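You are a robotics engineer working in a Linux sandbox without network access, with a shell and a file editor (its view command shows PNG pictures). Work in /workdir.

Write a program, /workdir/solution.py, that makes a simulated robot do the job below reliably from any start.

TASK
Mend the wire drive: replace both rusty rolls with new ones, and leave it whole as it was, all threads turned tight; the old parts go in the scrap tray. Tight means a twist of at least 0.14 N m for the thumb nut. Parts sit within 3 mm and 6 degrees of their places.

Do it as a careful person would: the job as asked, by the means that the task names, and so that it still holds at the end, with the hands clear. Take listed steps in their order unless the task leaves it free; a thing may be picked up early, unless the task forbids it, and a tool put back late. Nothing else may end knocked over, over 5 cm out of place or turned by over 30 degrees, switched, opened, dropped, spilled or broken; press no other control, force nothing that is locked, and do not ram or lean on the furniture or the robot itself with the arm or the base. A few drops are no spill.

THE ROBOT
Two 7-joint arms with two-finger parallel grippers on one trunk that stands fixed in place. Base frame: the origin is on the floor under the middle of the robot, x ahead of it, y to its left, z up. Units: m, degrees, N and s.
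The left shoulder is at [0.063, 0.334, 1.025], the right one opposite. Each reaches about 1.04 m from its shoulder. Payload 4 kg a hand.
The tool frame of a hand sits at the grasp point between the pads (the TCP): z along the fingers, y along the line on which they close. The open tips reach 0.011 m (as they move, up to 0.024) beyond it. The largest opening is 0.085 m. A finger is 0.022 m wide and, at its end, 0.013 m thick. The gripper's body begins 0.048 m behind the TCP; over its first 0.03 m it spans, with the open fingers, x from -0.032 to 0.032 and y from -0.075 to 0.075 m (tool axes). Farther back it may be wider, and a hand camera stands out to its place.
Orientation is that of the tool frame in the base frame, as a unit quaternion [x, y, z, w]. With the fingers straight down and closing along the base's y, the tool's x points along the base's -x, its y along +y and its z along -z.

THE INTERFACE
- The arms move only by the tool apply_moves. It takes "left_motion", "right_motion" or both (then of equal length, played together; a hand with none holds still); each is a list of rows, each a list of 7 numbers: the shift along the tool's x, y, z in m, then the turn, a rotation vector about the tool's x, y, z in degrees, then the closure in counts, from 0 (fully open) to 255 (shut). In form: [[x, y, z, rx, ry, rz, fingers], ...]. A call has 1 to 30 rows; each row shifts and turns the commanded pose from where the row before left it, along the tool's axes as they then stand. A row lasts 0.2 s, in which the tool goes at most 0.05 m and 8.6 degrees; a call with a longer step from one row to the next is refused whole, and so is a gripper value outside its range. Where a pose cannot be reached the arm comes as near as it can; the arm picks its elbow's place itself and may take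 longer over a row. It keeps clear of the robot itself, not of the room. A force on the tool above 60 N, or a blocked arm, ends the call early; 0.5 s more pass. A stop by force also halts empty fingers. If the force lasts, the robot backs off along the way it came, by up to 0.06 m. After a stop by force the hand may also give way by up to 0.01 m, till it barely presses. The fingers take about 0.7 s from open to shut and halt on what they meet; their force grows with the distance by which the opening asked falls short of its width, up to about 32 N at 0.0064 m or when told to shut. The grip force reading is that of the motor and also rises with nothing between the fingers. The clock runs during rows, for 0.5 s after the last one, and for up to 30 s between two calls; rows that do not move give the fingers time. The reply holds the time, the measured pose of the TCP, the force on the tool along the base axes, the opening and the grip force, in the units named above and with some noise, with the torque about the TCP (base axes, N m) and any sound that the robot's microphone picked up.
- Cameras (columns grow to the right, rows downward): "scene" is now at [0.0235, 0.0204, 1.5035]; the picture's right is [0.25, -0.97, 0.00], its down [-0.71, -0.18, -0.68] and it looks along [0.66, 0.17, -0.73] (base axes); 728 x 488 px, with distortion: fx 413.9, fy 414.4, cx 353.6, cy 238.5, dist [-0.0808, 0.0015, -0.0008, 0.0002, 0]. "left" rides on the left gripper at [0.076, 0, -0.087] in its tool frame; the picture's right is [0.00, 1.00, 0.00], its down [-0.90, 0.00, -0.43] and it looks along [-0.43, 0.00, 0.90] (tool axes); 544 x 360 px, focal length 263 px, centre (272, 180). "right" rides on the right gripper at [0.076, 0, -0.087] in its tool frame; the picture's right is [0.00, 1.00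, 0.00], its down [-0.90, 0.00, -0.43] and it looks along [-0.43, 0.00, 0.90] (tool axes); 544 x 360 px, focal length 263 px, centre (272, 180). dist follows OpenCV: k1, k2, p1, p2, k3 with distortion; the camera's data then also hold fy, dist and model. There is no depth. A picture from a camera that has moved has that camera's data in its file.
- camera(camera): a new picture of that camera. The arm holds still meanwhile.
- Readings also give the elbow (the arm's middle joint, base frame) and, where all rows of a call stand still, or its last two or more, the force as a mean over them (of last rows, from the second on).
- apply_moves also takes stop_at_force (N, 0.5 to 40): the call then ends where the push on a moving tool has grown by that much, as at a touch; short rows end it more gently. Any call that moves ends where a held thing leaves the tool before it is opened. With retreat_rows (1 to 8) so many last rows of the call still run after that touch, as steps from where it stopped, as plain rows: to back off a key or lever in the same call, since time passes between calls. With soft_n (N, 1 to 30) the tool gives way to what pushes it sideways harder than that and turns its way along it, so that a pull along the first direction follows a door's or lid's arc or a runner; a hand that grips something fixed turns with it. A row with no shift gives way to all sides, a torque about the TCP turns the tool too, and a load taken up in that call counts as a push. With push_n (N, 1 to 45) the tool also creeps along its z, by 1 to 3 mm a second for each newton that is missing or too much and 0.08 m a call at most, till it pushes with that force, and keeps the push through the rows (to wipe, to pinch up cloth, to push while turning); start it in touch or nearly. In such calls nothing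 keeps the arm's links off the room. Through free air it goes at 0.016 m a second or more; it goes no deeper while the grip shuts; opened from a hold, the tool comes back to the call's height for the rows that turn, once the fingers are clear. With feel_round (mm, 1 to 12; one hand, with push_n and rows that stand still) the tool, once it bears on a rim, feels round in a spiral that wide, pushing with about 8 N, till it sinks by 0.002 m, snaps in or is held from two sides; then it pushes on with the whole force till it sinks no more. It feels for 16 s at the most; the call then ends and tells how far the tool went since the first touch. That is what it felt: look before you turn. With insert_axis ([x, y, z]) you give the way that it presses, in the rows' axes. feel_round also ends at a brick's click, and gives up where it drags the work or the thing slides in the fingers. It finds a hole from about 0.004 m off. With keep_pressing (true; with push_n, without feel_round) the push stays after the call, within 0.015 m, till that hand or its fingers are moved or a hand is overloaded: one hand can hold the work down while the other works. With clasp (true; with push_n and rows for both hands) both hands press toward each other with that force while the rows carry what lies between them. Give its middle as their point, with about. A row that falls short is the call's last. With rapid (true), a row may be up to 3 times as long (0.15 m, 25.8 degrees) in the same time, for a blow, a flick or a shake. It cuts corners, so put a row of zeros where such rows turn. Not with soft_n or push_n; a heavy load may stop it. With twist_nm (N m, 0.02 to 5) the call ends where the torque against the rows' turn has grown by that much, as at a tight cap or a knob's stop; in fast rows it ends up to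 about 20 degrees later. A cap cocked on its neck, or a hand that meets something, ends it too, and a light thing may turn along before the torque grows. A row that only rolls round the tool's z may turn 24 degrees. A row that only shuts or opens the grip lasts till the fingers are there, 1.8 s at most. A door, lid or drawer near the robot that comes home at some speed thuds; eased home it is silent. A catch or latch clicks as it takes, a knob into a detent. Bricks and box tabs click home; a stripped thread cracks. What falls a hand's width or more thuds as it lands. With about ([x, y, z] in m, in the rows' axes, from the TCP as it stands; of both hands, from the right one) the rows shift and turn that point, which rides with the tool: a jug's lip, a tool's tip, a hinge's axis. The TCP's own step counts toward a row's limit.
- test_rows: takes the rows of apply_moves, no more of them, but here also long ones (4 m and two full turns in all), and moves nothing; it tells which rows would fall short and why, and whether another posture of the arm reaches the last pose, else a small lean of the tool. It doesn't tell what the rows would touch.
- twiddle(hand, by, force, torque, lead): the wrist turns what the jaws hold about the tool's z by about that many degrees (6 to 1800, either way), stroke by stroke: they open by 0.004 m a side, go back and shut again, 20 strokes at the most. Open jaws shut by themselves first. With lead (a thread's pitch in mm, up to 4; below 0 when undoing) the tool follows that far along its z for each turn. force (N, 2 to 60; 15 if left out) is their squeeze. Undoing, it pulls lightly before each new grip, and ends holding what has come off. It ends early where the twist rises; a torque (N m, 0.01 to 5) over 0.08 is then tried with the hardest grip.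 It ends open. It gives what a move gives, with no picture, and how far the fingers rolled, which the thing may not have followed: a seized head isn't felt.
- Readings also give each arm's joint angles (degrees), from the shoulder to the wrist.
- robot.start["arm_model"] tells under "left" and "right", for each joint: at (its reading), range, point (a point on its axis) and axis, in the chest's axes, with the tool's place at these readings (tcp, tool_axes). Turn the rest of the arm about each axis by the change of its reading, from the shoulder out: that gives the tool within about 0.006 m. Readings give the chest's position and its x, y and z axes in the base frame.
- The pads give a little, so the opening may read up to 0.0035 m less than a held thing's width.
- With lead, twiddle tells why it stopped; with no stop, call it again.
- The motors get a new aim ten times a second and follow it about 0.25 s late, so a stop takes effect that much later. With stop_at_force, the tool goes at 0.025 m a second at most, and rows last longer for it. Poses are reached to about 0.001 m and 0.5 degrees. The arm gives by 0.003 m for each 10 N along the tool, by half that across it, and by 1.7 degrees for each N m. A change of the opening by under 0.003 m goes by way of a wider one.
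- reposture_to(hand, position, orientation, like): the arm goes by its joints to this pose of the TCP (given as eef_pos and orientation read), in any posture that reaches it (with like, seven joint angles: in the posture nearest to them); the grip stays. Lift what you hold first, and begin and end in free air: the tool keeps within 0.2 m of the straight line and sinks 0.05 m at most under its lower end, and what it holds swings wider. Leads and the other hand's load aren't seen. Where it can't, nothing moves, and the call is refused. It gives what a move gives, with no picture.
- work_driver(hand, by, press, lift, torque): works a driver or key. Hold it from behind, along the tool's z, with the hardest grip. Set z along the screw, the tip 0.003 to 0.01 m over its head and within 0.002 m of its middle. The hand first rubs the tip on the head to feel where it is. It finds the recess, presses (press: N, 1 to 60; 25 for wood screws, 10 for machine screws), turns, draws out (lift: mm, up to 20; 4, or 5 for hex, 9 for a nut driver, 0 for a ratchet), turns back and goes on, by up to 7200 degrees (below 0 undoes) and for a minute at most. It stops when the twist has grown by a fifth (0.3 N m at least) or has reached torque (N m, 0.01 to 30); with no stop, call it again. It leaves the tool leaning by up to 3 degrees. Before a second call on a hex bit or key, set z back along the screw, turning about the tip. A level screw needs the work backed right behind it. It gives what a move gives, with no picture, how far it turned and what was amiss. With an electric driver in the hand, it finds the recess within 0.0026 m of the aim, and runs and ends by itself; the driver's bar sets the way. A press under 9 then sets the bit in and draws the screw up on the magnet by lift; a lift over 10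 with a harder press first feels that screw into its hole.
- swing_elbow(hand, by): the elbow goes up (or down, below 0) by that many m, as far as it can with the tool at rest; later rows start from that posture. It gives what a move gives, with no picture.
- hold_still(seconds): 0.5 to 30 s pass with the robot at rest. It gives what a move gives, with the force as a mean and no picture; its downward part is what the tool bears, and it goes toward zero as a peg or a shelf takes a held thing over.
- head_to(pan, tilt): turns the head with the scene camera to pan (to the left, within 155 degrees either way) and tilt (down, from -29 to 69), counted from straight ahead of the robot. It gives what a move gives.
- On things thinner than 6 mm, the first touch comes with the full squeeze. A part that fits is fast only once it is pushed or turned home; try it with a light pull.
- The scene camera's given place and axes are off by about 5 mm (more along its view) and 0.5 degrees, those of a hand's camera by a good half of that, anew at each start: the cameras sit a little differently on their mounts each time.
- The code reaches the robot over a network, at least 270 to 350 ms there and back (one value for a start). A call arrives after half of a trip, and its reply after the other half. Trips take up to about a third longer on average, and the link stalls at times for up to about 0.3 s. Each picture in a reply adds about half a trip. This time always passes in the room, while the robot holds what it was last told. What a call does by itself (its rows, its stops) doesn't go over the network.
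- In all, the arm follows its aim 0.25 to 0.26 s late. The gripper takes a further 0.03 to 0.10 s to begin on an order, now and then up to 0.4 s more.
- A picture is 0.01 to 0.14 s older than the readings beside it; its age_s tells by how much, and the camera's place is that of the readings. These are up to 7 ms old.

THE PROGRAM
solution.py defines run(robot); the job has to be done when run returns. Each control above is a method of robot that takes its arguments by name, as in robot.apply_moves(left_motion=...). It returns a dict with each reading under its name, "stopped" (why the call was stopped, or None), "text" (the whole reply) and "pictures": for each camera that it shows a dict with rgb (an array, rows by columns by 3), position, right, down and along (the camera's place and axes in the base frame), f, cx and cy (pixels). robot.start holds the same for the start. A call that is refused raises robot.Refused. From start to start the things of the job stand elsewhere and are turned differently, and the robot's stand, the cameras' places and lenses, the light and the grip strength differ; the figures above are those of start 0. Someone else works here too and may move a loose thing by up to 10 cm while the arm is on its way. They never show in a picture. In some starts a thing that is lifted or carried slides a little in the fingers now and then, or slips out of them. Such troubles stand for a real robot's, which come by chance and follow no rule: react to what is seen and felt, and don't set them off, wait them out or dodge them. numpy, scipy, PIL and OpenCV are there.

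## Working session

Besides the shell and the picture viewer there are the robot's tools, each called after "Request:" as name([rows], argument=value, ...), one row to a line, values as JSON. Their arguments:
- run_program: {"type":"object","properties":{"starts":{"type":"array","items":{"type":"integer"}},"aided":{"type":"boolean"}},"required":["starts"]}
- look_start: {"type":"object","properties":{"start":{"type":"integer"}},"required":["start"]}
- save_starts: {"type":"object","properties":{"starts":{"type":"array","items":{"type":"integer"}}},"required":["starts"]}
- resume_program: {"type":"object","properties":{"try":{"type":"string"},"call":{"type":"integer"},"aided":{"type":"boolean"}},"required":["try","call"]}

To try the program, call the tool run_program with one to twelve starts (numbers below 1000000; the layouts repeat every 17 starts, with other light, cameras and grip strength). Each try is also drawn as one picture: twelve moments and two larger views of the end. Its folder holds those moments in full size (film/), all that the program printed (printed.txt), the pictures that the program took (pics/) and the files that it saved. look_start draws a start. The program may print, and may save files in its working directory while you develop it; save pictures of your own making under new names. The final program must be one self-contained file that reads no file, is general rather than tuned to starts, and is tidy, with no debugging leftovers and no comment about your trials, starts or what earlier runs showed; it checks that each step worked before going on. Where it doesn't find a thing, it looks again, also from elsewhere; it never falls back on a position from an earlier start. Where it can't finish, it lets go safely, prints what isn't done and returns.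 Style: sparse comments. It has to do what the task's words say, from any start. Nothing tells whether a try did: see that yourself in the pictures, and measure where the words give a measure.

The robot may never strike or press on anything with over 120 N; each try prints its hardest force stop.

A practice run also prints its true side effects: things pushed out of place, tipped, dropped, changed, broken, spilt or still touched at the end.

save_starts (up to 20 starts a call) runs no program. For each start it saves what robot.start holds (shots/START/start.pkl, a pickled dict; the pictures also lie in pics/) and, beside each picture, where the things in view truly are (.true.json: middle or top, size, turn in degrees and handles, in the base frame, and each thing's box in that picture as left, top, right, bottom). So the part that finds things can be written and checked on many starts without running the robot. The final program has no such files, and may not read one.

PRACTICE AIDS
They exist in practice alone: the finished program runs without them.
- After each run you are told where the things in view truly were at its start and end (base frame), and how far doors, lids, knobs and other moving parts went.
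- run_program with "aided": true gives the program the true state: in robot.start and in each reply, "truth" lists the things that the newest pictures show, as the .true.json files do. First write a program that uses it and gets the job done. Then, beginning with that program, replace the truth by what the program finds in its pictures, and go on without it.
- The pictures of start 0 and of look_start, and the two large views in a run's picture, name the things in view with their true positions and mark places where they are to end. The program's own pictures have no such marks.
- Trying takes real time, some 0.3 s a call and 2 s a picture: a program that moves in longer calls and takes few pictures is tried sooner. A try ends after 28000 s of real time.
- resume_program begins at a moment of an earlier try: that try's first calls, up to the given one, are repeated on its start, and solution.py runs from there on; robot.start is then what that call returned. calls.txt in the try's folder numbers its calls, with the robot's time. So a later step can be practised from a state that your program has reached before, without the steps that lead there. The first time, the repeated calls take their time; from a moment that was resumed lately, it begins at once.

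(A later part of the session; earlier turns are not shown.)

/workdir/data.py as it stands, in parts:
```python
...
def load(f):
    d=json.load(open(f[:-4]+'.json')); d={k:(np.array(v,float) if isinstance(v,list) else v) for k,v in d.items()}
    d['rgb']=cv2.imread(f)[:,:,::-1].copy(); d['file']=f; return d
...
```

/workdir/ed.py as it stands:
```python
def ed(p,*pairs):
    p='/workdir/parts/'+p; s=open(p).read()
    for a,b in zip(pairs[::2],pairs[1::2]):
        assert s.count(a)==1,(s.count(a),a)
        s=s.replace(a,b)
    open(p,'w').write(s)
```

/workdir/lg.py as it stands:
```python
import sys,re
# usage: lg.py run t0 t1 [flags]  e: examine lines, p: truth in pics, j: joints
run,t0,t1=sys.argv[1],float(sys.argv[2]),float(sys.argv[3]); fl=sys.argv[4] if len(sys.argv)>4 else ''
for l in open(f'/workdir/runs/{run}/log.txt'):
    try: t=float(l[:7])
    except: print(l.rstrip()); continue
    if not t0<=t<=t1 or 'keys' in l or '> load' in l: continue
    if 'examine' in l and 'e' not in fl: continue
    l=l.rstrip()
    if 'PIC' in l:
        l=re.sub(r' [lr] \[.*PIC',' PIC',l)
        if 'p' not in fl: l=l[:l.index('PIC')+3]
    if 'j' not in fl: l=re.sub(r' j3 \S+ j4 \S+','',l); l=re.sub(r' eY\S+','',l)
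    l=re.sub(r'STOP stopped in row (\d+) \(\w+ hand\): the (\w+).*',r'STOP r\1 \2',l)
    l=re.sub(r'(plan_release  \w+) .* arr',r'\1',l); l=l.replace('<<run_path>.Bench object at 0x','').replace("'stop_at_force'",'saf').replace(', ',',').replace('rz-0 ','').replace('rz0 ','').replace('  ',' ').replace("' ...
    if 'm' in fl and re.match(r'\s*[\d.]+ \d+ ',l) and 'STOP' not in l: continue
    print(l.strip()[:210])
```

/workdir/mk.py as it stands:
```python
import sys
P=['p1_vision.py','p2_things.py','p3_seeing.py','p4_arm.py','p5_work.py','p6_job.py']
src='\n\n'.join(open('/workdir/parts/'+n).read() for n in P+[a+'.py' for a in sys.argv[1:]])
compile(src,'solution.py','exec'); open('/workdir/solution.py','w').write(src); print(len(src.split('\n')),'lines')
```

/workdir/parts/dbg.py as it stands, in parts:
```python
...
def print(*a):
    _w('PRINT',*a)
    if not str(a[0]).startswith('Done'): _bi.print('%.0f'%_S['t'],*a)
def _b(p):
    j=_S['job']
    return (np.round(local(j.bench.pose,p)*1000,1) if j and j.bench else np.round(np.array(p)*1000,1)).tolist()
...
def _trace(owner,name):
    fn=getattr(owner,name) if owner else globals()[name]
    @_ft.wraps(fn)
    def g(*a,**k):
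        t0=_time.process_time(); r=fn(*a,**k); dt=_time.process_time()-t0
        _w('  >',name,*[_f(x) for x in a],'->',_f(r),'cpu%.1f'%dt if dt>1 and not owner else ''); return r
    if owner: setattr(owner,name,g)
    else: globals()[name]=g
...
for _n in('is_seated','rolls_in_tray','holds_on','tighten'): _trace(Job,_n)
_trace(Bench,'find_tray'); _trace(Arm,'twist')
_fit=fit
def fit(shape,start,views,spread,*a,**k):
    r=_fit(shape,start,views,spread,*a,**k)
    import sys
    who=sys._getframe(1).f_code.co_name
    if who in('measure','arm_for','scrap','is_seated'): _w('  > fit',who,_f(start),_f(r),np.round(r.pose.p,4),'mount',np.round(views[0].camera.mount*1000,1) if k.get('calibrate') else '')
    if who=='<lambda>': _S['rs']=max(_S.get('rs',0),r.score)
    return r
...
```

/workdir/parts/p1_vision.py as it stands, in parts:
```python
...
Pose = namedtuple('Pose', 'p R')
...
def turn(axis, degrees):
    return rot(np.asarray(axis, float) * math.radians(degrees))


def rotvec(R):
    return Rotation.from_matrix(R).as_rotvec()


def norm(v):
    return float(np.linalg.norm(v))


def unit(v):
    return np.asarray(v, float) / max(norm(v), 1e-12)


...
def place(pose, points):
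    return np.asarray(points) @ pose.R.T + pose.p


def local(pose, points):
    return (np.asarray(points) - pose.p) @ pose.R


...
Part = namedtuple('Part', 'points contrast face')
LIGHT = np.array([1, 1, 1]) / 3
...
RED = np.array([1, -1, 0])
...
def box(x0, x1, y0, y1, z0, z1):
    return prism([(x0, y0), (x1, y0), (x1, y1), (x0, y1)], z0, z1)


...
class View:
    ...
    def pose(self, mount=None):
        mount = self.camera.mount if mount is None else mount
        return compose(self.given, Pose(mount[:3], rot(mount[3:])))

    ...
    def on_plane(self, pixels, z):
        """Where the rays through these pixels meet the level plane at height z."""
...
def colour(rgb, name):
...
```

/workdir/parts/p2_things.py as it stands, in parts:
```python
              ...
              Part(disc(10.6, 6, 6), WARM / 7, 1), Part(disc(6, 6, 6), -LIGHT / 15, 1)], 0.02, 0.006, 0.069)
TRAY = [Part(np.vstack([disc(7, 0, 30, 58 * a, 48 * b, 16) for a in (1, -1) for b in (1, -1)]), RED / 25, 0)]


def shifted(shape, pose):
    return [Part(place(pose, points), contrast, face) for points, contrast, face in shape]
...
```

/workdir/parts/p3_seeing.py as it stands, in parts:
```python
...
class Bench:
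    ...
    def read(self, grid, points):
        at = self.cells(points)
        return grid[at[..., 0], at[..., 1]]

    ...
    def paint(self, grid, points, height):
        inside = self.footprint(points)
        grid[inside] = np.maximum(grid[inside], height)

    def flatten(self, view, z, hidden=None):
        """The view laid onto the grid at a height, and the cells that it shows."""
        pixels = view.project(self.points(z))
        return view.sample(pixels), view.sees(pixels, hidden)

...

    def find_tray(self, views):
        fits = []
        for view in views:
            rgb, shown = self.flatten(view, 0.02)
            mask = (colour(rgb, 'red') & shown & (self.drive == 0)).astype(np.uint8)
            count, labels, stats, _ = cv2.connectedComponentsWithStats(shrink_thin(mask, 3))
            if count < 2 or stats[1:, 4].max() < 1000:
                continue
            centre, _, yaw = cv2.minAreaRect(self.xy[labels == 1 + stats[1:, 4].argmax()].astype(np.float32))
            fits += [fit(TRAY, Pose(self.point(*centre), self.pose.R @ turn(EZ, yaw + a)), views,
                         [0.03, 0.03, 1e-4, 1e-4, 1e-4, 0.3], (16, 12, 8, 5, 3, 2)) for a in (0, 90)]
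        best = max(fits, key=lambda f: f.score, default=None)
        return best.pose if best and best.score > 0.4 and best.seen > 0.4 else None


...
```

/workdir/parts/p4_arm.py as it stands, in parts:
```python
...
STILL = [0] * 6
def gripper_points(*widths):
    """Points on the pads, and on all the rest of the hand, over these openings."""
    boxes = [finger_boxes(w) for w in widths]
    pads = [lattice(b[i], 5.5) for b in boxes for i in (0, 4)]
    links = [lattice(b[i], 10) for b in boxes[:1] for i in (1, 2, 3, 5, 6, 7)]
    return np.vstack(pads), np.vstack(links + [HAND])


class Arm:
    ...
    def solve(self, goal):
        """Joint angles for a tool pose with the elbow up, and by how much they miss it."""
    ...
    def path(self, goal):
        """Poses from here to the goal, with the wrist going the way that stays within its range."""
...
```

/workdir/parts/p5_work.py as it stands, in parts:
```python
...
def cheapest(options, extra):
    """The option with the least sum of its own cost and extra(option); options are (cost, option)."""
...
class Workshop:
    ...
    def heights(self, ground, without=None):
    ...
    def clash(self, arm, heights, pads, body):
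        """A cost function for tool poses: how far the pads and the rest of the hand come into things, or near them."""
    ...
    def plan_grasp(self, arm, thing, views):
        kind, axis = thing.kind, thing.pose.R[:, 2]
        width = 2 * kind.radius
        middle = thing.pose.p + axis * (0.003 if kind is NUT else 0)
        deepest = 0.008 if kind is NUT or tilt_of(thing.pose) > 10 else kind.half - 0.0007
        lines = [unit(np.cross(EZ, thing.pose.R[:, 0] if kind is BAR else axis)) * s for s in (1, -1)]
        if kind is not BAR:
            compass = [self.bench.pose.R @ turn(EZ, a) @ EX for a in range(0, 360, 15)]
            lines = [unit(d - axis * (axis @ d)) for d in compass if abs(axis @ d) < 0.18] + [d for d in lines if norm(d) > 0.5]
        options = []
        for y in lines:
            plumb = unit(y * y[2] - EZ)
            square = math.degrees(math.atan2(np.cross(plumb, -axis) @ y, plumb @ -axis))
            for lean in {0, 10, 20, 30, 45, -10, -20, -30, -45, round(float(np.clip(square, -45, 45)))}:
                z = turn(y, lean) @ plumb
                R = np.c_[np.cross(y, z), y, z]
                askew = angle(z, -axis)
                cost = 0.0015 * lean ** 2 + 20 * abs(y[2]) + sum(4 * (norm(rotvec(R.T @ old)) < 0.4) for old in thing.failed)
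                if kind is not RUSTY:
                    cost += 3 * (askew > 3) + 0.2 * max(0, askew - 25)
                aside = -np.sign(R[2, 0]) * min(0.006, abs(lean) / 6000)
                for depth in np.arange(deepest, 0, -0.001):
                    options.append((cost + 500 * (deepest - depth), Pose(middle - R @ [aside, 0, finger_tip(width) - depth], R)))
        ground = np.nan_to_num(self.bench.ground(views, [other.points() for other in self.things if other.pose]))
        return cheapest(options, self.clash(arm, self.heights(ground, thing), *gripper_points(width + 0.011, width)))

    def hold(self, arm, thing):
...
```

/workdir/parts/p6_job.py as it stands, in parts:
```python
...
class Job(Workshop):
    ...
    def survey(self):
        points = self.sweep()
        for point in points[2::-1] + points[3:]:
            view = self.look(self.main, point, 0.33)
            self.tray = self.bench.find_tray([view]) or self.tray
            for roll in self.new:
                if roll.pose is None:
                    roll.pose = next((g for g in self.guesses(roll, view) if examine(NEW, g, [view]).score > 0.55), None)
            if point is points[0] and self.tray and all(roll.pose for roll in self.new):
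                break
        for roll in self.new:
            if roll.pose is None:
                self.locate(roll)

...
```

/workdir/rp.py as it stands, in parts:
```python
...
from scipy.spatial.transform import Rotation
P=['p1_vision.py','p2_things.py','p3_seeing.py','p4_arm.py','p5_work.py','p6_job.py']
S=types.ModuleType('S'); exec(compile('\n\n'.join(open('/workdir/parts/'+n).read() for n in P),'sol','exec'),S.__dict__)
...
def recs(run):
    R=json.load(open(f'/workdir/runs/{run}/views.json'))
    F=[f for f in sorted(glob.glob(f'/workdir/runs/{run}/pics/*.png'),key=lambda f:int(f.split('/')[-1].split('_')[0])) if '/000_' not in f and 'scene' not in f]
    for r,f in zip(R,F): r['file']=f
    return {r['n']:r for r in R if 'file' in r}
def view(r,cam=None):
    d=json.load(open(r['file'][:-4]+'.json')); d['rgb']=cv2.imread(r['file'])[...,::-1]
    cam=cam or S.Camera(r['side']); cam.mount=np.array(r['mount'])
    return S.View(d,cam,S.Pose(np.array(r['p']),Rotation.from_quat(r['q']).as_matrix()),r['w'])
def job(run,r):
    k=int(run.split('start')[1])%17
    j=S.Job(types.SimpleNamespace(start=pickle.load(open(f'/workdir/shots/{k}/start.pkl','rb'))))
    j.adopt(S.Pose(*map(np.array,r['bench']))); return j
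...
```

```bash
cd /workdir && python3 lg.py 014_start135 585 625 p; echo; python3 lg.py 014_start141 598 660 pm
```

```text
589.1 264 r [-122.4,19.4,124.3] ln11.4 j7 -30 w84.9 F [0.2,0.7,0.7] Tz 0.03 13r rz80 g1
589.1 265 PIC new[1,-36,69] new[0,36,69] kee[1,0,79] thu[-111,36,9] thu[-109,-54,9]
589.1  > settled thumb nut <[-111.2,37.1,8.7] tilt3> [v263 v265] -> <[-110.9,36.9,9.0] tilt0>
589.1  > confirm thumb nut <[-111.5,38.0,17.0] tilt3> v263 False -> [right [v263 v265]]
589.1  > plan_grasp right thumb nut [v263 v265] -> <[-110.9,36.9,28.0] tilt180>
594.1 266 r [-111.6,37.6,77.4] ln0.1 j7 -21 w36.8 F [0.2,-0.5,-0.6] Tz 0.04 6r rz-24 g144
594.1 267 PIC new[1,-36,69] new[0,36,69] kee[1,0,79] thu[-111,36,9] thu[-109,-54,9] rus[-79,220,10] scr[-66,243,15]
594.1  > settled thumb nut <[-111.0,37.1,8.9] tilt2> [v263 v265 v267] -> <[-111.0,37.0,9.0] tilt0>
596.9 268 r [-111.3,38.3,49.4] ln0.3 j7 -21 w36.8 F [0.0,0.5,0.8] Tz 0.02 1r g144 {saf: 5}
598.0 269 r [-110.8,36.1,50.7] ln0.0 j7 -20 w36.8 F [-0.5,-0.4,0.6] Tz -0.06 1r g144 {saf: 6}
599.0 270 r [-110.9,35.9,50.2] ln0.1 j7 -20 w36.8 F [-0.1,-0.4,0.5] Tz 0.0 1r g144 {saf: 6}
600.1 271 r [-110.3,37.2,50.1] ln0.1 j7 -21 w36.8 F [0.0,0.3,0.5] Tz -0.02 1r g144 {saf: 6}
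601.1 272 r [-110.8,37.1,50.4] ln0.5 j7 -20 w36.8 F [0.2,-0.3,0.2] Tz 0.01 1r g144 {saf: 6}
602.9 273 r [-112.5,36.5,26.2] ln0.3 j7 -20 w36.8 F [0.4,-0.2,-0.4] Tz -0.01 1r g144 {saf: 4}
604.4 274 r [-112.5,36.4,26.4] ln0.3 j7 -20 w0.1 F [0.1,-0.2,0.2] Tz -0.01 1r g255
604.4 PRINT Trying again: the fingers did not close on the thumb nut.
605.6 275 r [-112.5,36.4,26.3] ln0.3 j7 -20 w10.0 F [0.2,-0.3,0.1] Tz -0.01 1r g228
608.5 276 r [-109.9,37.7,76.8] ln0.3 j7 -21 w10.0 F [0.0,0.1,0.1] Tz -0.02 2r g228 {saf: 8}
609.6 277 r [-110.5,37.8,87.8] ln0.3 j7 -21 w10.0 F [-0.3,0.8,-0.9] Tz -0.01 1r g228
611.3 278 r [-142.2,-0.3,109.2] ln12.1 j7 -8 w84.9 F [0.3,0.8,0.2] Tz -0.02 4r rz-15 g1
611.3 279 PIC new[1,-36,69] new[0,36,69] kee[1,0,79] thu[-165,66,9] thu[-109,-54,9]
611.3  > guesses thumb nut v279 -> [<[-165.9,66.8,5.7] tilt12> <[-224.5,-145.5,13.0] tilt26>]
614.8 280 r [-185.4,28.8,105.1] ln12.5 j7 7 w84.9 F [-0.1,0.0,-0.5] Tz 0.01 7r rz-39 g1
614.8 281 PIC new[1,-36,69] new[0,36,69] kee[1,0,79] thu[-165,66,9] thu[-109,-54,9]
614.8  > settled thumb nut <[-165.2,66.5,9.0] tilt3> [v279 v281] -> <[-165.0,66.4,9.0] tilt0>
614.8  > confirm thumb nut <[-165.9,66.8,5.7] tilt12> v279 False -> [right [v279 v281]]
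614.8  > plan_grasp right thumb nut [v279 v281] -> <[-165.0,66.4,28.0] tilt180>
621.6 282 r [-165.6,65.6,77.2] ln0.4 j7 -51 w36.8 F [-0.4,-0.5,-0.6] Tz 0.03 13r rz84 g144
621.6 283 PIC new[1,-36,69] new[0,36,69] kee[1,0,79] thu[-165,66,9] thu[-109,-54,9] rus[-79,220,10] scr[-66,243,15]
621.6  > settled thumb nut <[-164.9,66.7,9.2] tilt3> [v279 v281 v283] -> <[-165.0,66.5,9.0] tilt0>
624.4 284 r [-165.7,67.3,50.8] ln0.3 j7 -50 w36.8 F [-0.3,0.0,0.3] Tz -0.01 1r g144 {saf: 5}

601.2  > settled keeper bar <[-116.2,186.2,4.5] tilt4> [v256 v258 v260] -> <[-116.1,186.1,4.2] tilt0>
612.4  > regard keeper bar [-2.2 0. 21.2] askew 0.7 s0.86 True true [-1.4 0.2 21.4] tilt 0
615.2 269 l [-89.1,144.2,87.4] ln0.4 j7 22 w0.0 F [0.4,-1.4,1.0] Tz 0.01 21r rz150 g255 STOP r7 held
615.2 PRINT Trying again: the keeper bar slipped out.
622.7  > guesses keeper bar v273 -> [<[-93.5,165.2,5.1] tilt1> <[-62.6,193.0,-1.9] tilt4>]
629.0  > settled keeper bar <[-93.5,165.0,4.9] tilt2> [v273 v275] -> <[-93.4,164.8,4.2] tilt0>
629.0  > confirm keeper bar <[-93.5,165.2,5.1] tilt1> v273 False -> [left [v273 v275]]
629.0  > plan_grasp left keeper bar [v273 v275] -> <[-93.4,164.8,25.3] tilt180>
632.9  > settled keeper bar <[-93.6,165.1,5.1] tilt1> [v273 v275 v277] -> <[-93.7,164.9,4.3] tilt0>
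641.9  > regard keeper bar [ 0.7 -0. 21. ] askew 0.0 s0.91 True true [ 0.8 -0.6 20.9] tilt 0
647.2  > regard keeper bar [-0.8 -0. 21.8] askew 0.1 s0.68 True true [ 0.8 -0.1 21.4] tilt 1
653.0 289 l [2.3,1.4,109.1] ln0.2 j7 109 w20.2 F [-0.7,-0.1,0.6] Tz -0.02 1r g255 {saf: 5} STOP r1 force
657.7 290 l [-0.2,0.0,100.3] ln0.2 j7 109 w20.2 F [-0.4,0.5,0.3] Tz 0.0 3r g255 {push_n: 8,feel_round: 2.5} STOP stopped in row 3 (left hand): it sank and bears again,or is held from two sides; the commanded po
```

```bash
cd /workdir && python3 - <<'EOF'
import json,numpy as np
R=json.load(open('runs/014_start135/views.json'))
last=None
for r in R:
    for t in r['truth'] or []:
        if t['name']=='roll board':
            c=(t['centre'],t['yaw'])
            if c!=last: print(r['n'],c); last=c
EOF
grep -n "plan_grasp" runs/014_start135/log.txt
```

```text
3 ([0.51, -0.455, 0.75], -149.0)
203 ([0.516, -0.456, 0.75], -149.0)
196: 348.5   > plan_grasp  right keeper bar [v129 v131] -> <[0.0, -0.0, 100.0] tilt180> 
234: 382.8   > plan_grasp  right rusty roll [v148 v150] -> <[-0.4, 34.7, 86.4] tilt170> 
272: 417.5   > plan_grasp  right rusty roll [v166 v168] -> <[-0.4, -34.7, 86.4] tilt170> 
317: 458.2   > plan_grasp  right new roll [v189 v191] -> <[49.0, -170.9, 37.2] tilt180> 
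361: 501.6   > plan_grasp  right new roll [v213 v215] -> <[10.6, 119.6, 30.7] tilt170> 
406: 549.6   > plan_grasp  right keeper bar [v240 v242] -> <[-110.4, 120.5, 25.2] tilt180> 
453: 589.1   > plan_grasp  right thumb nut [v263 v265] -> <[-110.9, 36.9, 28.0] tilt180> 
488: 614.8   > plan_grasp  right thumb nut [v279 v281] -> <[-165.0, 66.4, 28.0] tilt180> 
592: 790.8   > plan_grasp  right thumb nut [v354 v356] -> <[-109.1, -52.9, 28.0] tilt180> 
```

```bash
cd /workdir && python3 lg.py 014_start135 452 482 p; python3 - <<'EOF'
from rp import *
R=recs('014_start135')
ims=[cv2.imread(R[n]['file']) for n in R if 189<=n<=203][:4]
cv2.imwrite('tmp/o.png',np.vstack([np.hstack(ims[:2]),np.hstack(ims[2:4])]))
EOF
```

```text
453.5 188 r [11.3,-189.2,111.0] ln10.2 j7 -24 w85.4 F [0.2,0.9,0.0] Tz -0.05 19r rz50 g1
453.5 189 PIC new[50,-172,18] thu[-109,-54,9] rol[-21,-182,10]
453.5  > guesses new roll v189 -> [<[49.0,-170.7,17.5] tilt1> <[48.9,-170.7,17.3] tilt1>]
458.2 190 r [29.6,-181.7,125.9] ln15.9 j7 32 w85.4 F [0.8,-0.6,0.1] Tz 0.04 13r rz-80 g1
458.2 191 PIC new[50,-172,18] rol[-21,-182,10]
458.2  > settled new roll <[49.1,-170.9,18.9] tilt1> [v189 v191] -> <[49.0,-170.9,18.9] tilt0>
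458.2  > confirm new roll <[49.0,-170.7,17.5] tilt1> v189 False -> [right [v189 v191]]
458.2  > plan_grasp right new roll [v189 v191] -> <[49.0,-170.9,37.2] tilt180>
464.7 192 r [48.6,-171.8,86.8] ln0.1 j7 -79 w51.2 F [0.2,-0.4,-0.1] Tz -0.02 21r rz149 g102
464.7 193 PIC new[50,-172,18] thu[-109,-54,9] rol[-21,-182,10]
464.7  > settled new roll <[49.1,-170.9,18.6] tilt0> [v189 v191 v193] -> <[49.1,-171.0,18.6] tilt0>
467.6 194 r [48.2,-169.4,57.9] ln0.1 j7 -79 w51.2 F [0.0,0.2,0.7] Tz -0.02 1r g102 {saf: 5}
468.6 195 r [49.6,-171.8,59.3] ln0.2 j7 -79 w51.2 F [0.3,0.4,0.3] Tz 0.0 1r g102 {saf: 6}
469.7 196 r [48.6,-171.4,59.1] ln0.3 j7 -79 w51.2 F [0.1,0.6,0.3] Tz 0.0 1r g102 {saf: 6}
470.8 197 r [49.5,-170.4,59.0] ln0.2 j7 -79 w51.2 F [1.1,-0.1,-1.7] Tz -0.01 1r g102 {saf: 6}
471.8 198 r [49.3,-172.1,59.1] ln0.0 j7 -79 w51.2 F [0.1,-0.2,-0.7] Tz 0.01 1r g102 {saf: 6}
472.9 199 r [49.7,-171.1,59.0] ln0.3 j7 -79 w51.2 F [0.4,0.2,0.5] Tz 0.0 1r g102 {saf: 6}
474.9 200 r [49.7,-170.0,40.4] ln0.2 j7 -79 w51.2 F [-0.6,-0.1,1.2] Tz 0.02 1r g102 {saf: 4} STOP r1 force
476.9 201 r [50.5,-170.5,42.2] ln0.3 j7 -79 w40.0 F [0.1,-1.1,4.2] Tz -0.02 1r g255
478.9 202 r [51.1,-170.1,69.2] ln0.3 j7 -78 w40.0 F [0.6,-0.7,-1.0] Tz -0.01 1r g255 {saf: 7}
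478.9 203 PIC new[52,-172,44] thu[-109,-54,9] rol[-16,-179,10]
478.9  > regard new roll [ 0.7 0. 24.3] askew 0.3 s0.73 True true [ 1.4 0.7 25.5] tilt 0
```

View /workdir/tmp/o.png

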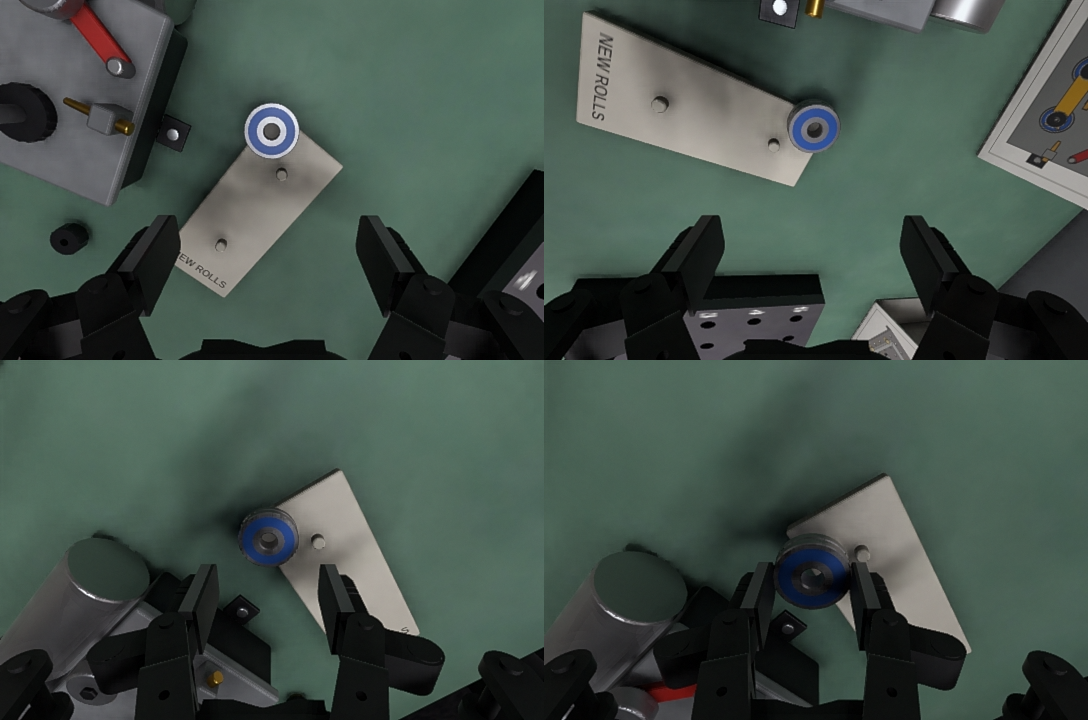

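```bash
cd /workdir && python3 - <<'EOF'
from rp import *
R=recs('014_start135')
print([t for t in R[189]['truth'] if t['name']=='roll board'])
t=[t for t in R[189]['truth'] if t['name']=='roll board'][0]
B=S.Pose(np.array([*t['centre'][:2],0.74]),S.turn(S.EZ,t['yaw']))
def tri(obs):
    A=np.zeros((3,3));b=np.zeros(3)
    for n,px in obs:
        v=view(R[n]); e=v.pose().p; d=S.unit(v.on_plane(np.array(px,float),0.74)-e); M=np.eye(3)-np.outer(d,d); A+=M;b+=M@e
    return S.local(B,np.linalg.solve(A,b))*1000
print(tri([(189,(283,173)),(191,(774-544,145)),(193,(318,541-360))]))
print(tri([(189,(221,244)),(191,(659-544,103))]))
print(tri([(189,(343,167)),(191,(794-544,186)),(193,(341,470-360))]))
print(tri([(189,(226,297)),(191,(577-544,121))]))
EOF
```

```text
[{'name': 'roll board', 'centre': [0.51, -0.455, 0.75], 'size': [0.07, 0.16, 0.02], 'yaw': -149.0, 'tilt': 0, 'foot_top_z': [0.74, 0.76]}]
[-0.499 45.061 16.544]
[ -0.799 -36.252  15.113]
[33.742 79.076 12.094]
[ 35.983 -81.076   8.596]
```

```bash
cd /workdir && cat > tmp/e4.py <<'EOF'
import sys; sys.path.insert(0,'/workdir')
from ed import ed
ed('p2_things.py',
"""for b in (1, -1)]), RED / 25, 0)]
""","""for b in (1, -1)]), RED / 25, 0)]
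BOARD = [Part(box(-80, 80, -35, 35, 12, 12), LIGHT / 25, 0)]
PEGS = [box(31 * s, 50 * s, -5, 5, 0, 0) for s in (1, -1)]
""")
ed('p3_seeing.py',
"""    def find_tray(self, views):
        fits = []
        for view in views:
            rgb, shown = self.flatten(view, 0.02)
            mask = (colour(rgb, 'red') & shown & (self.drive == 0)).astype(np.uint8)
""","""    def find(self, shape, name, views):
        \"\"\"The pose of a large flat thing of this colour on the table, or None.\"\"\"
        fits = []
        for view in views:
            rgb, shown = self.flatten(view, 0.02)
            mask = (colour(rgb, name) & shown & (self.drive == 0) & (self.xy[..., 0] < 0.14)).astype(np.uint8)
""",
"fits += [fit(TRAY, Pose","fits += [fit(shape, Pose")
s=open('/workdir/parts/p6_job.py').read().replace("self.bench.find_tray([view])","self.bench.find(TRAY, 'red', [view])"); open('/workdir/parts/p6_job.py','w').write(s)
ed('p5_work.py',
"""        return cheapest(options, self.clash(arm, self.heights(ground, thing), *gripper_points(width + 0.011, width)))
""","""        board = thing.stud is None and thing.pose.p[2] > self.bench.z + kind.half + 0.002 and self.bench.find(BOARD, 'white', views)
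        for peg in PEGS if board else []:
            self.bench.paint(ground, place(board, peg), 0.021)
        return cheapest(options, self.clash(arm, self.heights(ground, thing), *gripper_points(width + 0.011, width)))
""")
ed('dbg.py',"_trace(Bench,'find_tray')","_trace(Bench,'find')")
EOF
python3 tmp/e4.py && cat > tmp/a9.py <<'EOF'
import sys; sys.path.insert(0,'/workdir')
from rp import *
import os,time
for run in ('014_start135','014_start132','014_start6','013_start8'):
    R=recs(run); j=job(run,R[max(R)]); out=[]
    for n,r in R.items():
        T=[t for t in r['truth'] if t['name']=='roll board']
        if not T or S.norm(np.array(T[0]['centre'])-r['p'])>0.17 or n<12: continue
        t0=time.time();P=j.bench.find(S.BOARD,'white',[view(r)])
        out.append((n,None if P is None else (round(S.norm((P.p-T[0]['centre'])[:2])*1000),round((np.degrees(S.rotvec(P.R)[2])-T[0]['yaw'])%180)),round(time.time()-t0,1)))
    print(run,out)
EOF
python3 tmp/a9.py
```

```text
014_start135 [(189, (1, 90), 0.2), (191, (1, 90), 0.1), (193, None, 0.1), (203, None, 0.1), (358, None, 0.1), (368, None, 0.1)]
014_start132 [(125, (12, 90), 0.1), (130, (10, 90), 0.1), (145, None, 0.1), (150, None, 0.1), (208, None, 0.1), (210, (0, 90), 0.1), (212, (0, 91), 0.1), (222, None, 0.2), (224, (41, 90), 0.2), (229, (42, 90), 0.1), (236, (31, 90), 0.2), (242, (38, 90), 0.1), (260, None, 0.1), (265, None, 0.1), (366, None, 0.1), (371, None, 0.1)]
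014_start6 [(124, (18, 90), 0.1), (129, (15, 90), 0.2), (195, None, 0.1), (202, (23, 90), 0.1), (208, (44, 90), 0.2), (342, (23, 90), 0.1), (348, None, 0.2)]
013_start8 [(121, (17, 89), 0.2), (126, (15, 89), 0.2), (225, (1, 90), 0.2), (227, (1, 90), 0.1), (229, None, 0.1), (236, None, 0.1), (238, (1, 90), 0.1), (243, (1, 90), 0.2), (246, (0, 90), 0.1), (248, (1, 90), 0.1), (250, (49, 90), 0.1), (256, (45, 90), 0.1), (368, (0, 90), 0.2), (370, (18, 90), 0.1), (376, (23, 90), 0.1)]
```

```bash
cd /workdir && cat > tmp/e5.py <<'EOF'
import sys; sys.path.insert(0,'/workdir')
from ed import ed
ed('p3_seeing.py',"def find(self, shape, name, views):","def find(self, shape, name, views, rear=0.3):","(self.xy[..., 0] < 0.14)","(self.xy[..., 0] < rear)")
ed('p5_work.py',"""        board = thing.stud is None and thing.pose.p[2] > self.bench.z + kind.half + 0.002 and self.bench.find(BOARD, 'white', views)
""","""        propped = thing.stud is None and thing.pose.p[2] > self.bench.z + kind.half + 0.002
        board = propped and self.bench.find(BOARD, 'white', views, rear=0.14)
""")
EOF
python3 tmp/e5.py && cat > parts/inj.py <<'EOF'
# ---- development only: lets go of the load in transit to exercise the recovery code ----
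import random as _rnd, sys as _sys
_I={'left':3,'rng':_rnd.Random()}
_send=Arm.send
def _isend(self,steps,**o):
    steps=list(steps)
    if self.held and _I['left']>0 and _sys._getframe(1).f_code.co_name=='travel' and len(steps)>2 and _I['rng'].random()<0.33:
        _I['left']-=1; k=_I['rng'].randrange(0,min(len(steps),28))
        print('INJECT',self.held.kind.name,'row',k,'of',len(steps))
        rows=[[*map(float,s),self.closure] for s in steps[:k]]+[[*map(float,steps[k]),int(255*(1-(self.held.width+0.006)/0.0852))],[0]*6+[int(255*(1-(self.held.width+0.006)/0.0852))]]
        self.readings.update(self.robot.apply_moves(**{self.side+'_motion':rows}))
        print('  at',_b(self.pose.p))
        return _send(self,[STILL])
    return _send(self,steps,**o)
Arm.send=_isend
EOF
python3 mk.py dbg inj
```

```text
1642 lines
```

Request:
run_program(starts=[200,201,202,203,204,205,206,207,208,209], aided=true)

```text
start 200: the program ran to its end; ended at 1052 s after 481 calls; force stops 0; side effects: none; picture: runs/015_start200/film.png
truly, at the start (base frame, m): new roll middle [0.405, -0.401, 0.746], turned 23.0 degrees; new roll middle [0.391, -0.671, 0.756], turned 16.0 degrees; keeper bar middle [0.512, -0.483, 0.819], turned -135.0 degrees; thumb nut middle [0.538, -0.458, 0.833], turned -135.0 degrees; thumb nut middle [0.487, -0.509, 0.833], turned -135.0 degrees; rusty roll middle [0.538, -0.458, 0.809], turned -135.0 degrees; rusty roll middle [0.487, -0.509, 0.809], turned -135.0 degrees; scrap top [0.591, -0.263, 0.744], turned -137.0 degrees; roll board middle [0.387, -0.618, 0.75], turned -128.0 degrees; scrap tray middle [0.591, -0.263, 0.755], turned -137.0 degrees
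truly, at the end (base frame, m): new roll middle [0.537, -0.458, 0.809], turned 61.0 degrees; new roll middle [0.487, -0.509, 0.809], turned -59.0 degrees; keeper bar middle [0.513, -0.483, 0.819], turned -135.0 degrees; thumb nut middle [0.538, -0.458, 0.833], turned -148.0 degrees; thumb nut middle [0.487, -0.509, 0.833], turned -178.0 degrees; rusty roll middle [0.572, -0.281, 0.75], turned -120.0 degrees; rusty roll middle [0.609, -0.246, 0.75], turned 45.0 degrees; scrap top [0.591, -0.263, 0.744], turned -137.0 degrees; roll board middle [0.387, -0.618, 0.75], turned -128.0 degrees; scrap tray middle [0.591, -0.263, 0.755], turned -137.0 degrees
468 Trying again: the new roll slipped out.
552 INJECT new roll row 17 of 25
558   at [11.8, -88.5, 126.9]
559 Trying again: the new roll slipped out.
585 INJECT new roll row 7 of 10
588   at [-2.8, -40.5, 130.3]
590 Trying again: the new roll slipped out.
662 INJECT keeper bar row 9 of 10
666   at [-0.3, 1.0, 134.3]
667 Trying again: the keeper bar slipped out.
725 Trying again: the thumb nut is no longer where it was.
end 1051 s

start 201: the program ran to its end; ended at 672 s after 284 calls; force stops 0; side effects: wd worn0 was dropped, not set down; picture: runs/015_start201/film.png
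truly, at the start (base frame, m): new roll middle [0.598, 0.105, 0.746], turned -109.0 degrees; new roll middle [0.562, -0.055, 0.746], turned 102.0 degrees; keeper bar middle [0.704, 0.17, 0.819], turned -90.0 degrees; thumb nut middle [0.704, 0.206, 0.833], turned -90.0 degrees; thumb nut middle [0.704, 0.134, 0.833], turned -90.0 degrees; rusty roll middle [0.704, 0.206, 0.809], turned -90.0 degrees; rusty roll middle [0.704, 0.134, 0.809], turned -90.0 degrees; scrap top [0.665, 0.357, 0.744], turned -70.0 degrees; scrap tray middle [0.665, 0.357, 0.755], turned -70.0 degrees; roll board middle [0.701, -0.045, 0.75], turned -90.0 degrees
truly, at the end (base frame, m): new roll middle [0.704, 0.133, 0.809], turned 162.0 degrees; new roll middle [0.704, 0.206, 0.809], turned 104.0 degrees; keeper bar middle [0.629, 0.23, 0.744], turned -67.0 degrees; thumb nut middle [0.594, 0.208, 0.749], turned 60.0 degrees; thumb nut middle [0.594, 0.028, 0.749], turned 46.0 degrees; rusty roll middle [0.67, 0.333, 0.75], turned 117.0 degrees; rusty roll middle [0.654, 0.381, 0.75], turned 90.0 degrees; scrap top [0.665, 0.357, 0.744], turned -70.0 degrees; scrap tray middle [0.665, 0.357, 0.755], turned -70.0 degrees; roll board middle [0.701, -0.045, 0.75], turned -90.0 degrees
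418 INJECT rusty roll row 5 of 9
422   at [-24.7, 143.7, 107.1]
424 Trying again: the rusty roll slipped out.
578 INJECT keeper bar row 5 of 11
581   at [-63.2, 53.1, 111.5]
583 Trying again: the keeper bar slipped out.
595 Trying again: no room to take the keeper bar.
606 Trying again: no room to take the keeper bar.
618 Trying again: no room to take the keeper bar.
630 Trying again: no room to take the keeper bar.
642 Trying again: no room to take the keeper bar.
654 Trying again: no room to take the keeper bar.
666 Trying again: no room to take the keeper bar.
669 Stopped: no room to take the keeper bar. Not done: put the keeper bar back; screw the left thumb nut on tight; screw the right thumb nut on tight; check the work.
end 672 s

start 202: the program ran to its end; ended at 620 s after 222 calls; force stops 0; side effects: none; picture: runs/015_start202/film.png
truly, at the start (base frame, m): new roll middle [0.619, 0.134, 0.746], turned 164.0 degrees; new roll middle [0.728, -0.17, 0.746], turned -57.0 degrees; keeper bar middle [0.704, 0.12, 0.819], turned -90.0 degrees; thumb nut middle [0.704, 0.156, 0.833], turned -90.0 degrees; thumb nut middle [0.704, 0.084, 0.833], turned -90.0 degrees; rusty roll middle [0.704, 0.156, 0.809], turned -90.0 degrees; rusty roll middle [0.704, 0.084, 0.809], turned -90.0 degrees; scrap top [0.753, 0.353, 0.744], turned -115.0 degrees; scrap tray middle [0.753, 0.353, 0.755], turned -115.0 degrees; roll board middle [0.701, -0.095, 0.75], turned -90.0 degrees
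truly, at the end (base frame, m): new roll middle [0.619, 0.134, 0.746], turned 164.0 degrees; new roll middle [0.728, -0.17, 0.746], turned -57.0 degrees; keeper bar middle [0.704, 0.12, 0.819], turned -90.0 degrees; thumb nut middle [0.596, 0.223, 0.749], turned 60.0 degrees; thumb nut middle [0.143, 0.081, 0.059], turned -112.0 degrees; rusty roll middle [0.704, 0.156, 0.809], turned -90.0 degrees; rusty roll middle [0.704, 0.084, 0.809], turned -90.0 degrees; scrap top [0.753, 0.353, 0.744], turned -115.0 degrees; roll board middle [0.701, -0.095, 0.75], turned -90.0 degrees; long mitred tube middle [0.651, -0.65, 0.75], turned -180.0 degrees; scrap tray middle [0.753, 0.353, 0.755], turned -115.0 degrees; short mitred tube middle [0.651, -0.71, 0.75], turned -180.0 degrees; cross tube middle [0.651, -0.77, 0.75], turned 0.0 degrees
340 INJECT thumb nut row 2 of 15
344   at [-17.0, -42.3, 133.3]
345 Trying again: the thumb nut slipped out.
611 Stopped: a thumb nut is nowhere to be seen. Not done: take the right thumb nut off; take the keeper bar off; put the left rusty roll in the scrap tray; put the right rusty roll in the scrap tray; fit the left new roll; fit the right new roll; put the keeper bar back; screw the left thumb nut on tight; screw the right thumb nut on tight; check the work.
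end 619 s

start 203: the program ran to its end; ended at 661 s after 243 calls; force stops 0; side effects: none; picture: runs/015_start203/film.png
truly, at the start (base frame, m): new roll middle [0.745, -0.266, 0.75], turned -39.0 degrees; new roll middle [0.567, -0.498, 0.758], turned -57.0 degrees; keeper bar middle [0.654, -0.342, 0.819], turned -135.0 degrees; thumb nut middle [0.679, -0.317, 0.833], turned -135.0 degrees; thumb nut middle [0.628, -0.367, 0.833], turned -135.0 degrees; rusty roll middle [0.679, -0.317, 0.809], turned -135.0 degrees; rusty roll middle [0.628, -0.367, 0.809], turned -135.0 degrees; scrap top [0.779, -0.123, 0.744], turned -165.0 degrees; roll board middle [0.51, -0.455, 0.75], turned -149.0 degrees
truly, at the end (base frame, m): new roll middle [0.745, -0.266, 0.75], turned -39.0 degrees; new roll middle [0.567, -0.498, 0.758], turned -57.0 degrees; keeper bar middle [0.654, -0.342, 0.819], turned -135.0 degrees; thumb nut middle [0.612, -0.228, 0.749], turned -72.0 degrees; thumb nut middle [0.36, -0.561, 0.753], turned -55.0 degrees; rusty roll middle [0.679, -0.317, 0.809], turned -135.0 degrees; rusty roll middle [0.628, -0.367, 0.809], turned -135.0 degrees; scrap top [0.779, -0.123, 0.744], turned -165.0 degrees; roll board middle [0.51, -0.455, 0.75], turned -149.0 degrees; scrap tray middle [0.779, -0.123, 0.755], turned -165.0 degrees
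182 INJECT thumb nut row 10 of 12
187   at [-111.5, 34.5, 79.7]
188 Trying again: the thumb nut slipped out.
364 INJECT thumb nut row 2 of 13
367   at [-20.5, -44.3, 132.2]
368 Trying again: the thumb nut slipped out.
656 Stopped: a thumb nut is nowhere to be seen. Not done: take the right thumb nut off; take the keeper bar off; put the left rusty roll in the scrap tray; put the right rusty roll in the scrap tray; fit the left new roll; fit the right new roll; put the keeper bar back; screw the left thumb nut on tight; screw the right thumb nut on tight; check the work.
end 660 s

start 204: the program ran to its end; ended at 991 s after 451 calls; force stops 0; side effects: none; picture: runs/015_start204/film.png
truly, at the start (base frame, m): new roll middle [0.636, 0.033, 0.746], turned -52.0 degrees; new roll middle [0.619, 0.189, 0.746], turned -20.0 degrees; keeper bar middle [0.704, 0.17, 0.819], turned -90.0 degrees; thumb nut middle [0.704, 0.206, 0.833], turned -90.0 degrees; thumb nut middle [0.704, 0.134, 0.833], turned -90.0 degrees; rusty roll middle [0.704, 0.206, 0.809], turned -90.0 degrees; rusty roll middle [0.704, 0.134, 0.809], turned -90.0 degrees; scrap top [0.622, 0.343, 0.744], turned -66.0 degrees; scrap tray middle [0.622, 0.343, 0.755], turned -66.0 degrees; roll board middle [0.701, -0.045, 0.75], turned -90.0 degrees
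truly, at the end (base frame, m): new roll middle [0.704, 0.205, 0.809], turned -54.0 degrees; new roll middle [0.704, 0.133, 0.809], turned -107.0 degrees; keeper bar middle [0.704, 0.169, 0.819], turned -90.0 degrees; thumb nut middle [0.704, 0.206, 0.833], turned -153.0 degrees; thumb nut middle [0.704, 0.134, 0.833], turned -102.0 degrees; rusty roll middle [0.611, 0.341, 0.75], turned -100.0 degrees; rusty roll middle [0.613, 0.368, 0.758], turned -57.0 degrees; scrap top [0.623, 0.342, 0.744], turned -66.0 degrees; scrap tray middle [0.623, 0.342, 0.755], turned -66.0 degrees; roll board middle [0.701, -0.045, 0.75], turned -90.0 degrees
181 INJECT thumb nut row 11 of 16
185   at [-93.4, -42.6, 95.6]
187 Trying again: the thumb nut slipped out.
433 INJECT rusty roll row 13 of 19
438   at [-53.9, 120.3, 98.6]
439 Trying again: the rusty roll slipped out.
507 INJECT new roll row 1 of 20
509   at [-68.1, -137.4, 96.1]
510 Trying again: the new roll slipped out.
end 990 s

start 205: the program ran to its end; ended at 1074 s after 478 calls; force stops 0; side effects: none; picture: runs/015_start205/film.png
truly, at the start (base frame, m): new roll middle [0.719, -0.066, 0.746], turned -51.0 degrees; new roll middle [0.646, 0.157, 0.746], turned 108.0 degrees; keeper bar middle [0.704, 0.22, 0.819], turned -90.0 degrees; thumb nut middle [0.704, 0.256, 0.833], turned -90.0 degrees; thumb nut middle [0.704, 0.184, 0.833], turned -90.0 degrees; rusty roll middle [0.704, 0.256, 0.809], turned -90.0 degrees; rusty roll middle [0.704, 0.184, 0.809], turned -90.0 degrees; scrap top [0.655, 0.433, 0.744], turned -89.0 degrees; scrap tray middle [0.655, 0.433, 0.755], turned -89.0 degrees
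truly, at the end (base frame, m): new roll middle [0.704, 0.185, 0.809], turned -145.0 degrees; new roll middle [0.705, 0.256, 0.809], turned 14.0 degrees; keeper bar middle [0.703, 0.22, 0.819], turned -90.0 degrees; thumb nut middle [0.704, 0.256, 0.833], turned -167.0 degrees; thumb nut middle [0.704, 0.184, 0.833], turned -87.0 degrees; rusty roll middle [0.655, 0.408, 0.75], turned -75.0 degrees; rusty roll middle [0.655, 0.456, 0.75], turned 60.0 degrees; scrap top [0.655, 0.433, 0.744], turned -89.0 degrees; scrap tray middle [0.655, 0.433, 0.755], turned -89.0 degrees; roll board middle [0.701, 0.005, 0.75], turned -90.0 degrees; long mitred tube middle [0.651, -0.55, 0.75], turned -180.0 degrees
372 INJECT keeper bar row 7 of 9
376   at [-147.3, -46.6, 76.5]
378 Trying again: the keeper bar slipped out.
593 INJECT new roll row 10 of 14
598   at [-117.3, -78.9, 85.8]
599 Trying again: the new roll slipped out.
628 INJECT new roll row 9 of 10
633   at [-1.5, -36.4, 129.2]
634 Trying again: the new roll slipped out.
end 1073 s

start 206: the program ran to its end; ended at 657 s after 244 calls; force stops 0; side effects: none; picture: runs/015_start206/film.png
truly, at the start (base frame, m): new roll middle [0.538, -0.125, 0.746], turned 42.0 degrees; new roll middle [0.602, 0.095, 0.746], turned -124.0 degrees; keeper bar middle [0.704, 0.12, 0.819], turned -90.0 degrees; thumb nut middle [0.704, 0.156, 0.833], turned -90.0 degrees; thumb nut middle [0.704, 0.084, 0.833], turned -90.0 degrees; rusty roll middle [0.704, 0.156, 0.809], turned -90.0 degrees; rusty roll middle [0.704, 0.084, 0.809], turned -90.0 degrees; scrap top [0.605, 0.293, 0.744], turned -111.0 degrees; scrap tray middle [0.605, 0.293, 0.755], turned -111.0 degrees; roll board middle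 [0.701, -0.095, 0.75], turned -90.0 degrees
truly, at the end (base frame, m): new roll middle [0.538, -0.125, 0.746], turned 42.0 degrees; new roll middle [0.602, 0.095, 0.746], turned -124.0 degrees; keeper bar middle [0.708, 0.187, 0.805], turned -40.0 degrees; thumb nut middle [0.593, 0.007, 0.749], turned 44.0 degrees; thumb nut middle [0.56, 0.174, 0.749], turned 61.0 degrees; rusty roll middle [0.704, 0.156, 0.809], turned -91.0 degrees; rusty roll middle [0.704, 0.084, 0.809], turned -90.0 degrees; scrap top [0.605, 0.293, 0.744], turned -111.0 degrees; scrap tray middle [0.605, 0.293, 0.755], turned -111.0 degrees; roll board middle [0.701, -0.095, 0.75], turned -90.0 degrees
377 INJECT keeper bar row 4 of 16
381   at [-0.1, 88.8, 128.1]
383 Trying again: the keeper bar slipped out.
651 Stopped: a keeper bar is nowhere to be seen. Not done: take the keeper bar off; put the left rusty roll in the scrap tray; put the right rusty roll in the scrap tray; fit the left new roll; fit the right new roll; put the keeper bar back; screw the left thumb nut on tight; screw the right thumb nut on tight; check the work.
end 656 s

start 207: the program ran to its end; ended at 659 s after 250 calls; force stops 0; side effects: none; picture: runs/015_start207/film.png
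truly, at the start (base frame, m): new roll middle [0.689, -0.046, 0.758], turned -39.0 degrees; new roll middle [0.634, 0.194, 0.746], turned -13.0 degrees; keeper bar middle [0.704, 0.17, 0.819], turned -90.0 degrees; thumb nut middle [0.704, 0.206, 0.833], turned -90.0 degrees; thumb nut middle [0.704, 0.134, 0.833], turned -90.0 degrees; rusty roll middle [0.704, 0.206, 0.809], turned -90.0 degrees; rusty roll middle [0.704, 0.134, 0.809], turned -90.0 degrees; scrap top [0.714, 0.432, 0.744], turned -52.0 degrees
truly, at the end (base frame, m): new roll middle [0.689, -0.046, 0.758], turned -39.0 degrees; new roll middle [0.634, 0.194, 0.746], turned -13.0 degrees; keeper bar middle [0.704, 0.17, 0.819], turned -90.0 degrees; thumb nut middle [0.594, 0.276, 0.749], turned 61.0 degrees; thumb nut middle [0.623, 0.083, 0.749], turned 68.0 degrees; rusty roll middle [0.704, 0.206, 0.809], turned -90.0 degrees; rusty roll middle [0.704, 0.134, 0.809], turned -90.0 degrees; scrap top [0.714, 0.432, 0.744], turned -52.0 degrees; long mitred tube middle [0.651, -0.6, 0.75], turned -180.0 degrees; roll board middle [0.752, -0.002, 0.75], turned -73.0 degrees; short mitred tube middle [0.651, -0.66, 0.75], turned -180.0 degrees; scrap tray middle [0.714, 0.432, 0.755], turned -52.0 degrees; cross tube middle [0.651, -0.72, 0.75], turned 0.0 degrees; locating pin middle [0.821, -0.585, 0.77], turned -90.0 degrees
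337 INJECT thumb nut row 16 of 17
343   at [-109.9, -58.0, 79.2]
345 Trying again: the thumb nut slipped out.
368 INJECT thumb nut row 0 of 6
370   at [-110.6, -58.6, 88.8]
372 Trying again: the thumb nut slipped out.
649 Stopped: a thumb nut is nowhere to be seen. Not done: take the right thumb nut off; take the keeper bar off; put the left rusty roll in the scrap tray; put the right rusty roll in the scrap tray; fit the left new roll; fit the right new roll; put the keeper bar back; screw the left thumb nut on tight; screw the right thumb nut on tight; check the work.
end 658 s

start 208: the program ran to its end; ended at 1063 s after 467 calls; force stops 0; side effects: wd worn0 was dropped, not set down; picture: runs/015_start208/film.png
truly, at the start (base frame, m): new roll middle [0.76, -0.201, 0.746], turned 166.0 degrees; new roll middle [0.562, -0.149, 0.746], turned 30.0 degrees; keeper bar middle [0.704, 0.12, 0.819], turned -90.0 degrees; thumb nut middle [0.704, 0.156, 0.833], turned -90.0 degrees; thumb nut middle [0.704, 0.084, 0.833], turned -90.0 degrees; rusty roll middle [0.704, 0.156, 0.809], turned -90.0 degrees; rusty roll middle [0.704, 0.084, 0.809], turned -90.0 degrees; scrap top [0.693, 0.338, 0.744], turned -85.0 degrees; scrap tray middle [0.693, 0.338, 0.755], turned -85.0 degrees; roll board middle [0.701, -0.095, 0.75], turned -90.0 degrees
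truly, at the end (base frame, m): new roll middle [0.704, 0.083, 0.809], turned 121.0 degrees; new roll middle [0.704, 0.155, 0.809], turned -170.0 degrees; keeper bar middle [0.703, 0.12, 0.819], turned -90.0 degrees; thumb nut middle [0.704, 0.156, 0.833], turned -175.0 degrees; thumb nut middle [0.704, 0.084, 0.833], turned 149.0 degrees; rusty roll middle [0.67, 0.35, 0.75], turned 62.0 degrees; rusty roll middle [0.696, 0.311, 0.75], turned -90.0 degrees; scrap top [0.693, 0.338, 0.744], turned -85.0 degrees; scrap tray middle [0.693, 0.338, 0.755], turned -85.0 degrees; roll board middle [0.701, -0.095, 0.75], turned -90.0 degrees
441 INJECT rusty roll row 3 of 10
445   at [-39.7, 225.3, 110.9]
447 Trying again: the rusty roll slipped out.
518 INJECT new roll row 10 of 17
522   at [-52.1, -72.0, 125.4]
523 Trying again: the new roll slipped out.
546 Trying again: the fingers did not close on the new roll.
end 1062 s

start 209: the program ran to its end; ended at 1016 s after 434 calls; force stops 0; side effects: none; picture: runs/015_start209/film.png
truly, at the start (base frame, m): new roll middle [0.732, 0.195, 0.748], turned -160.0 degrees; new roll middle [0.6, 0.323, 0.746], turned 141.0 degrees; keeper bar middle [0.704, 0.32, 0.819], turned -90.0 degrees; thumb nut middle [0.704, 0.356, 0.833], turned -90.0 degrees; thumb nut middle [0.704, 0.284, 0.833], turned -90.0 degrees; rusty roll middle [0.704, 0.356, 0.809], turned -90.0 degrees; rusty roll middle [0.704, 0.284, 0.809], turned -90.0 degrees; scrap top [0.715, 0.554, 0.744], turned -95.0 degrees
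truly, at the end (base frame, m): new roll middle [0.704, 0.355, 0.809], turned -165.0 degrees; new roll middle [0.704, 0.284, 0.809], turned 36.0 degrees; keeper bar middle [0.704, 0.32, 0.819], turned -90.0 degrees; thumb nut middle [0.704, 0.356, 0.833], turned 146.0 degrees; thumb nut middle [0.704, 0.284, 0.833], turned -97.0 degrees; rusty roll middle [0.719, 0.582, 0.75], turned 90.0 degrees; rusty roll middle [0.713, 0.529, 0.75], turned 90.0 degrees; scrap top [0.715, 0.554, 0.744], turned -95.0 degrees; roll board middle [0.701, 0.105, 0.75], turned -90.0 degrees; scrap tray middle [0.715, 0.554, 0.755], turned -95.0 degrees; long mitred tube middle [0.651, -0.45, 0.75], turned -180.0 degrees
647 INJECT thumb nut row 1 of 18
650   at [-101.7, 86.7, 89.1]
651 Trying again: the thumb nut slipped out.
end 1015 s
```

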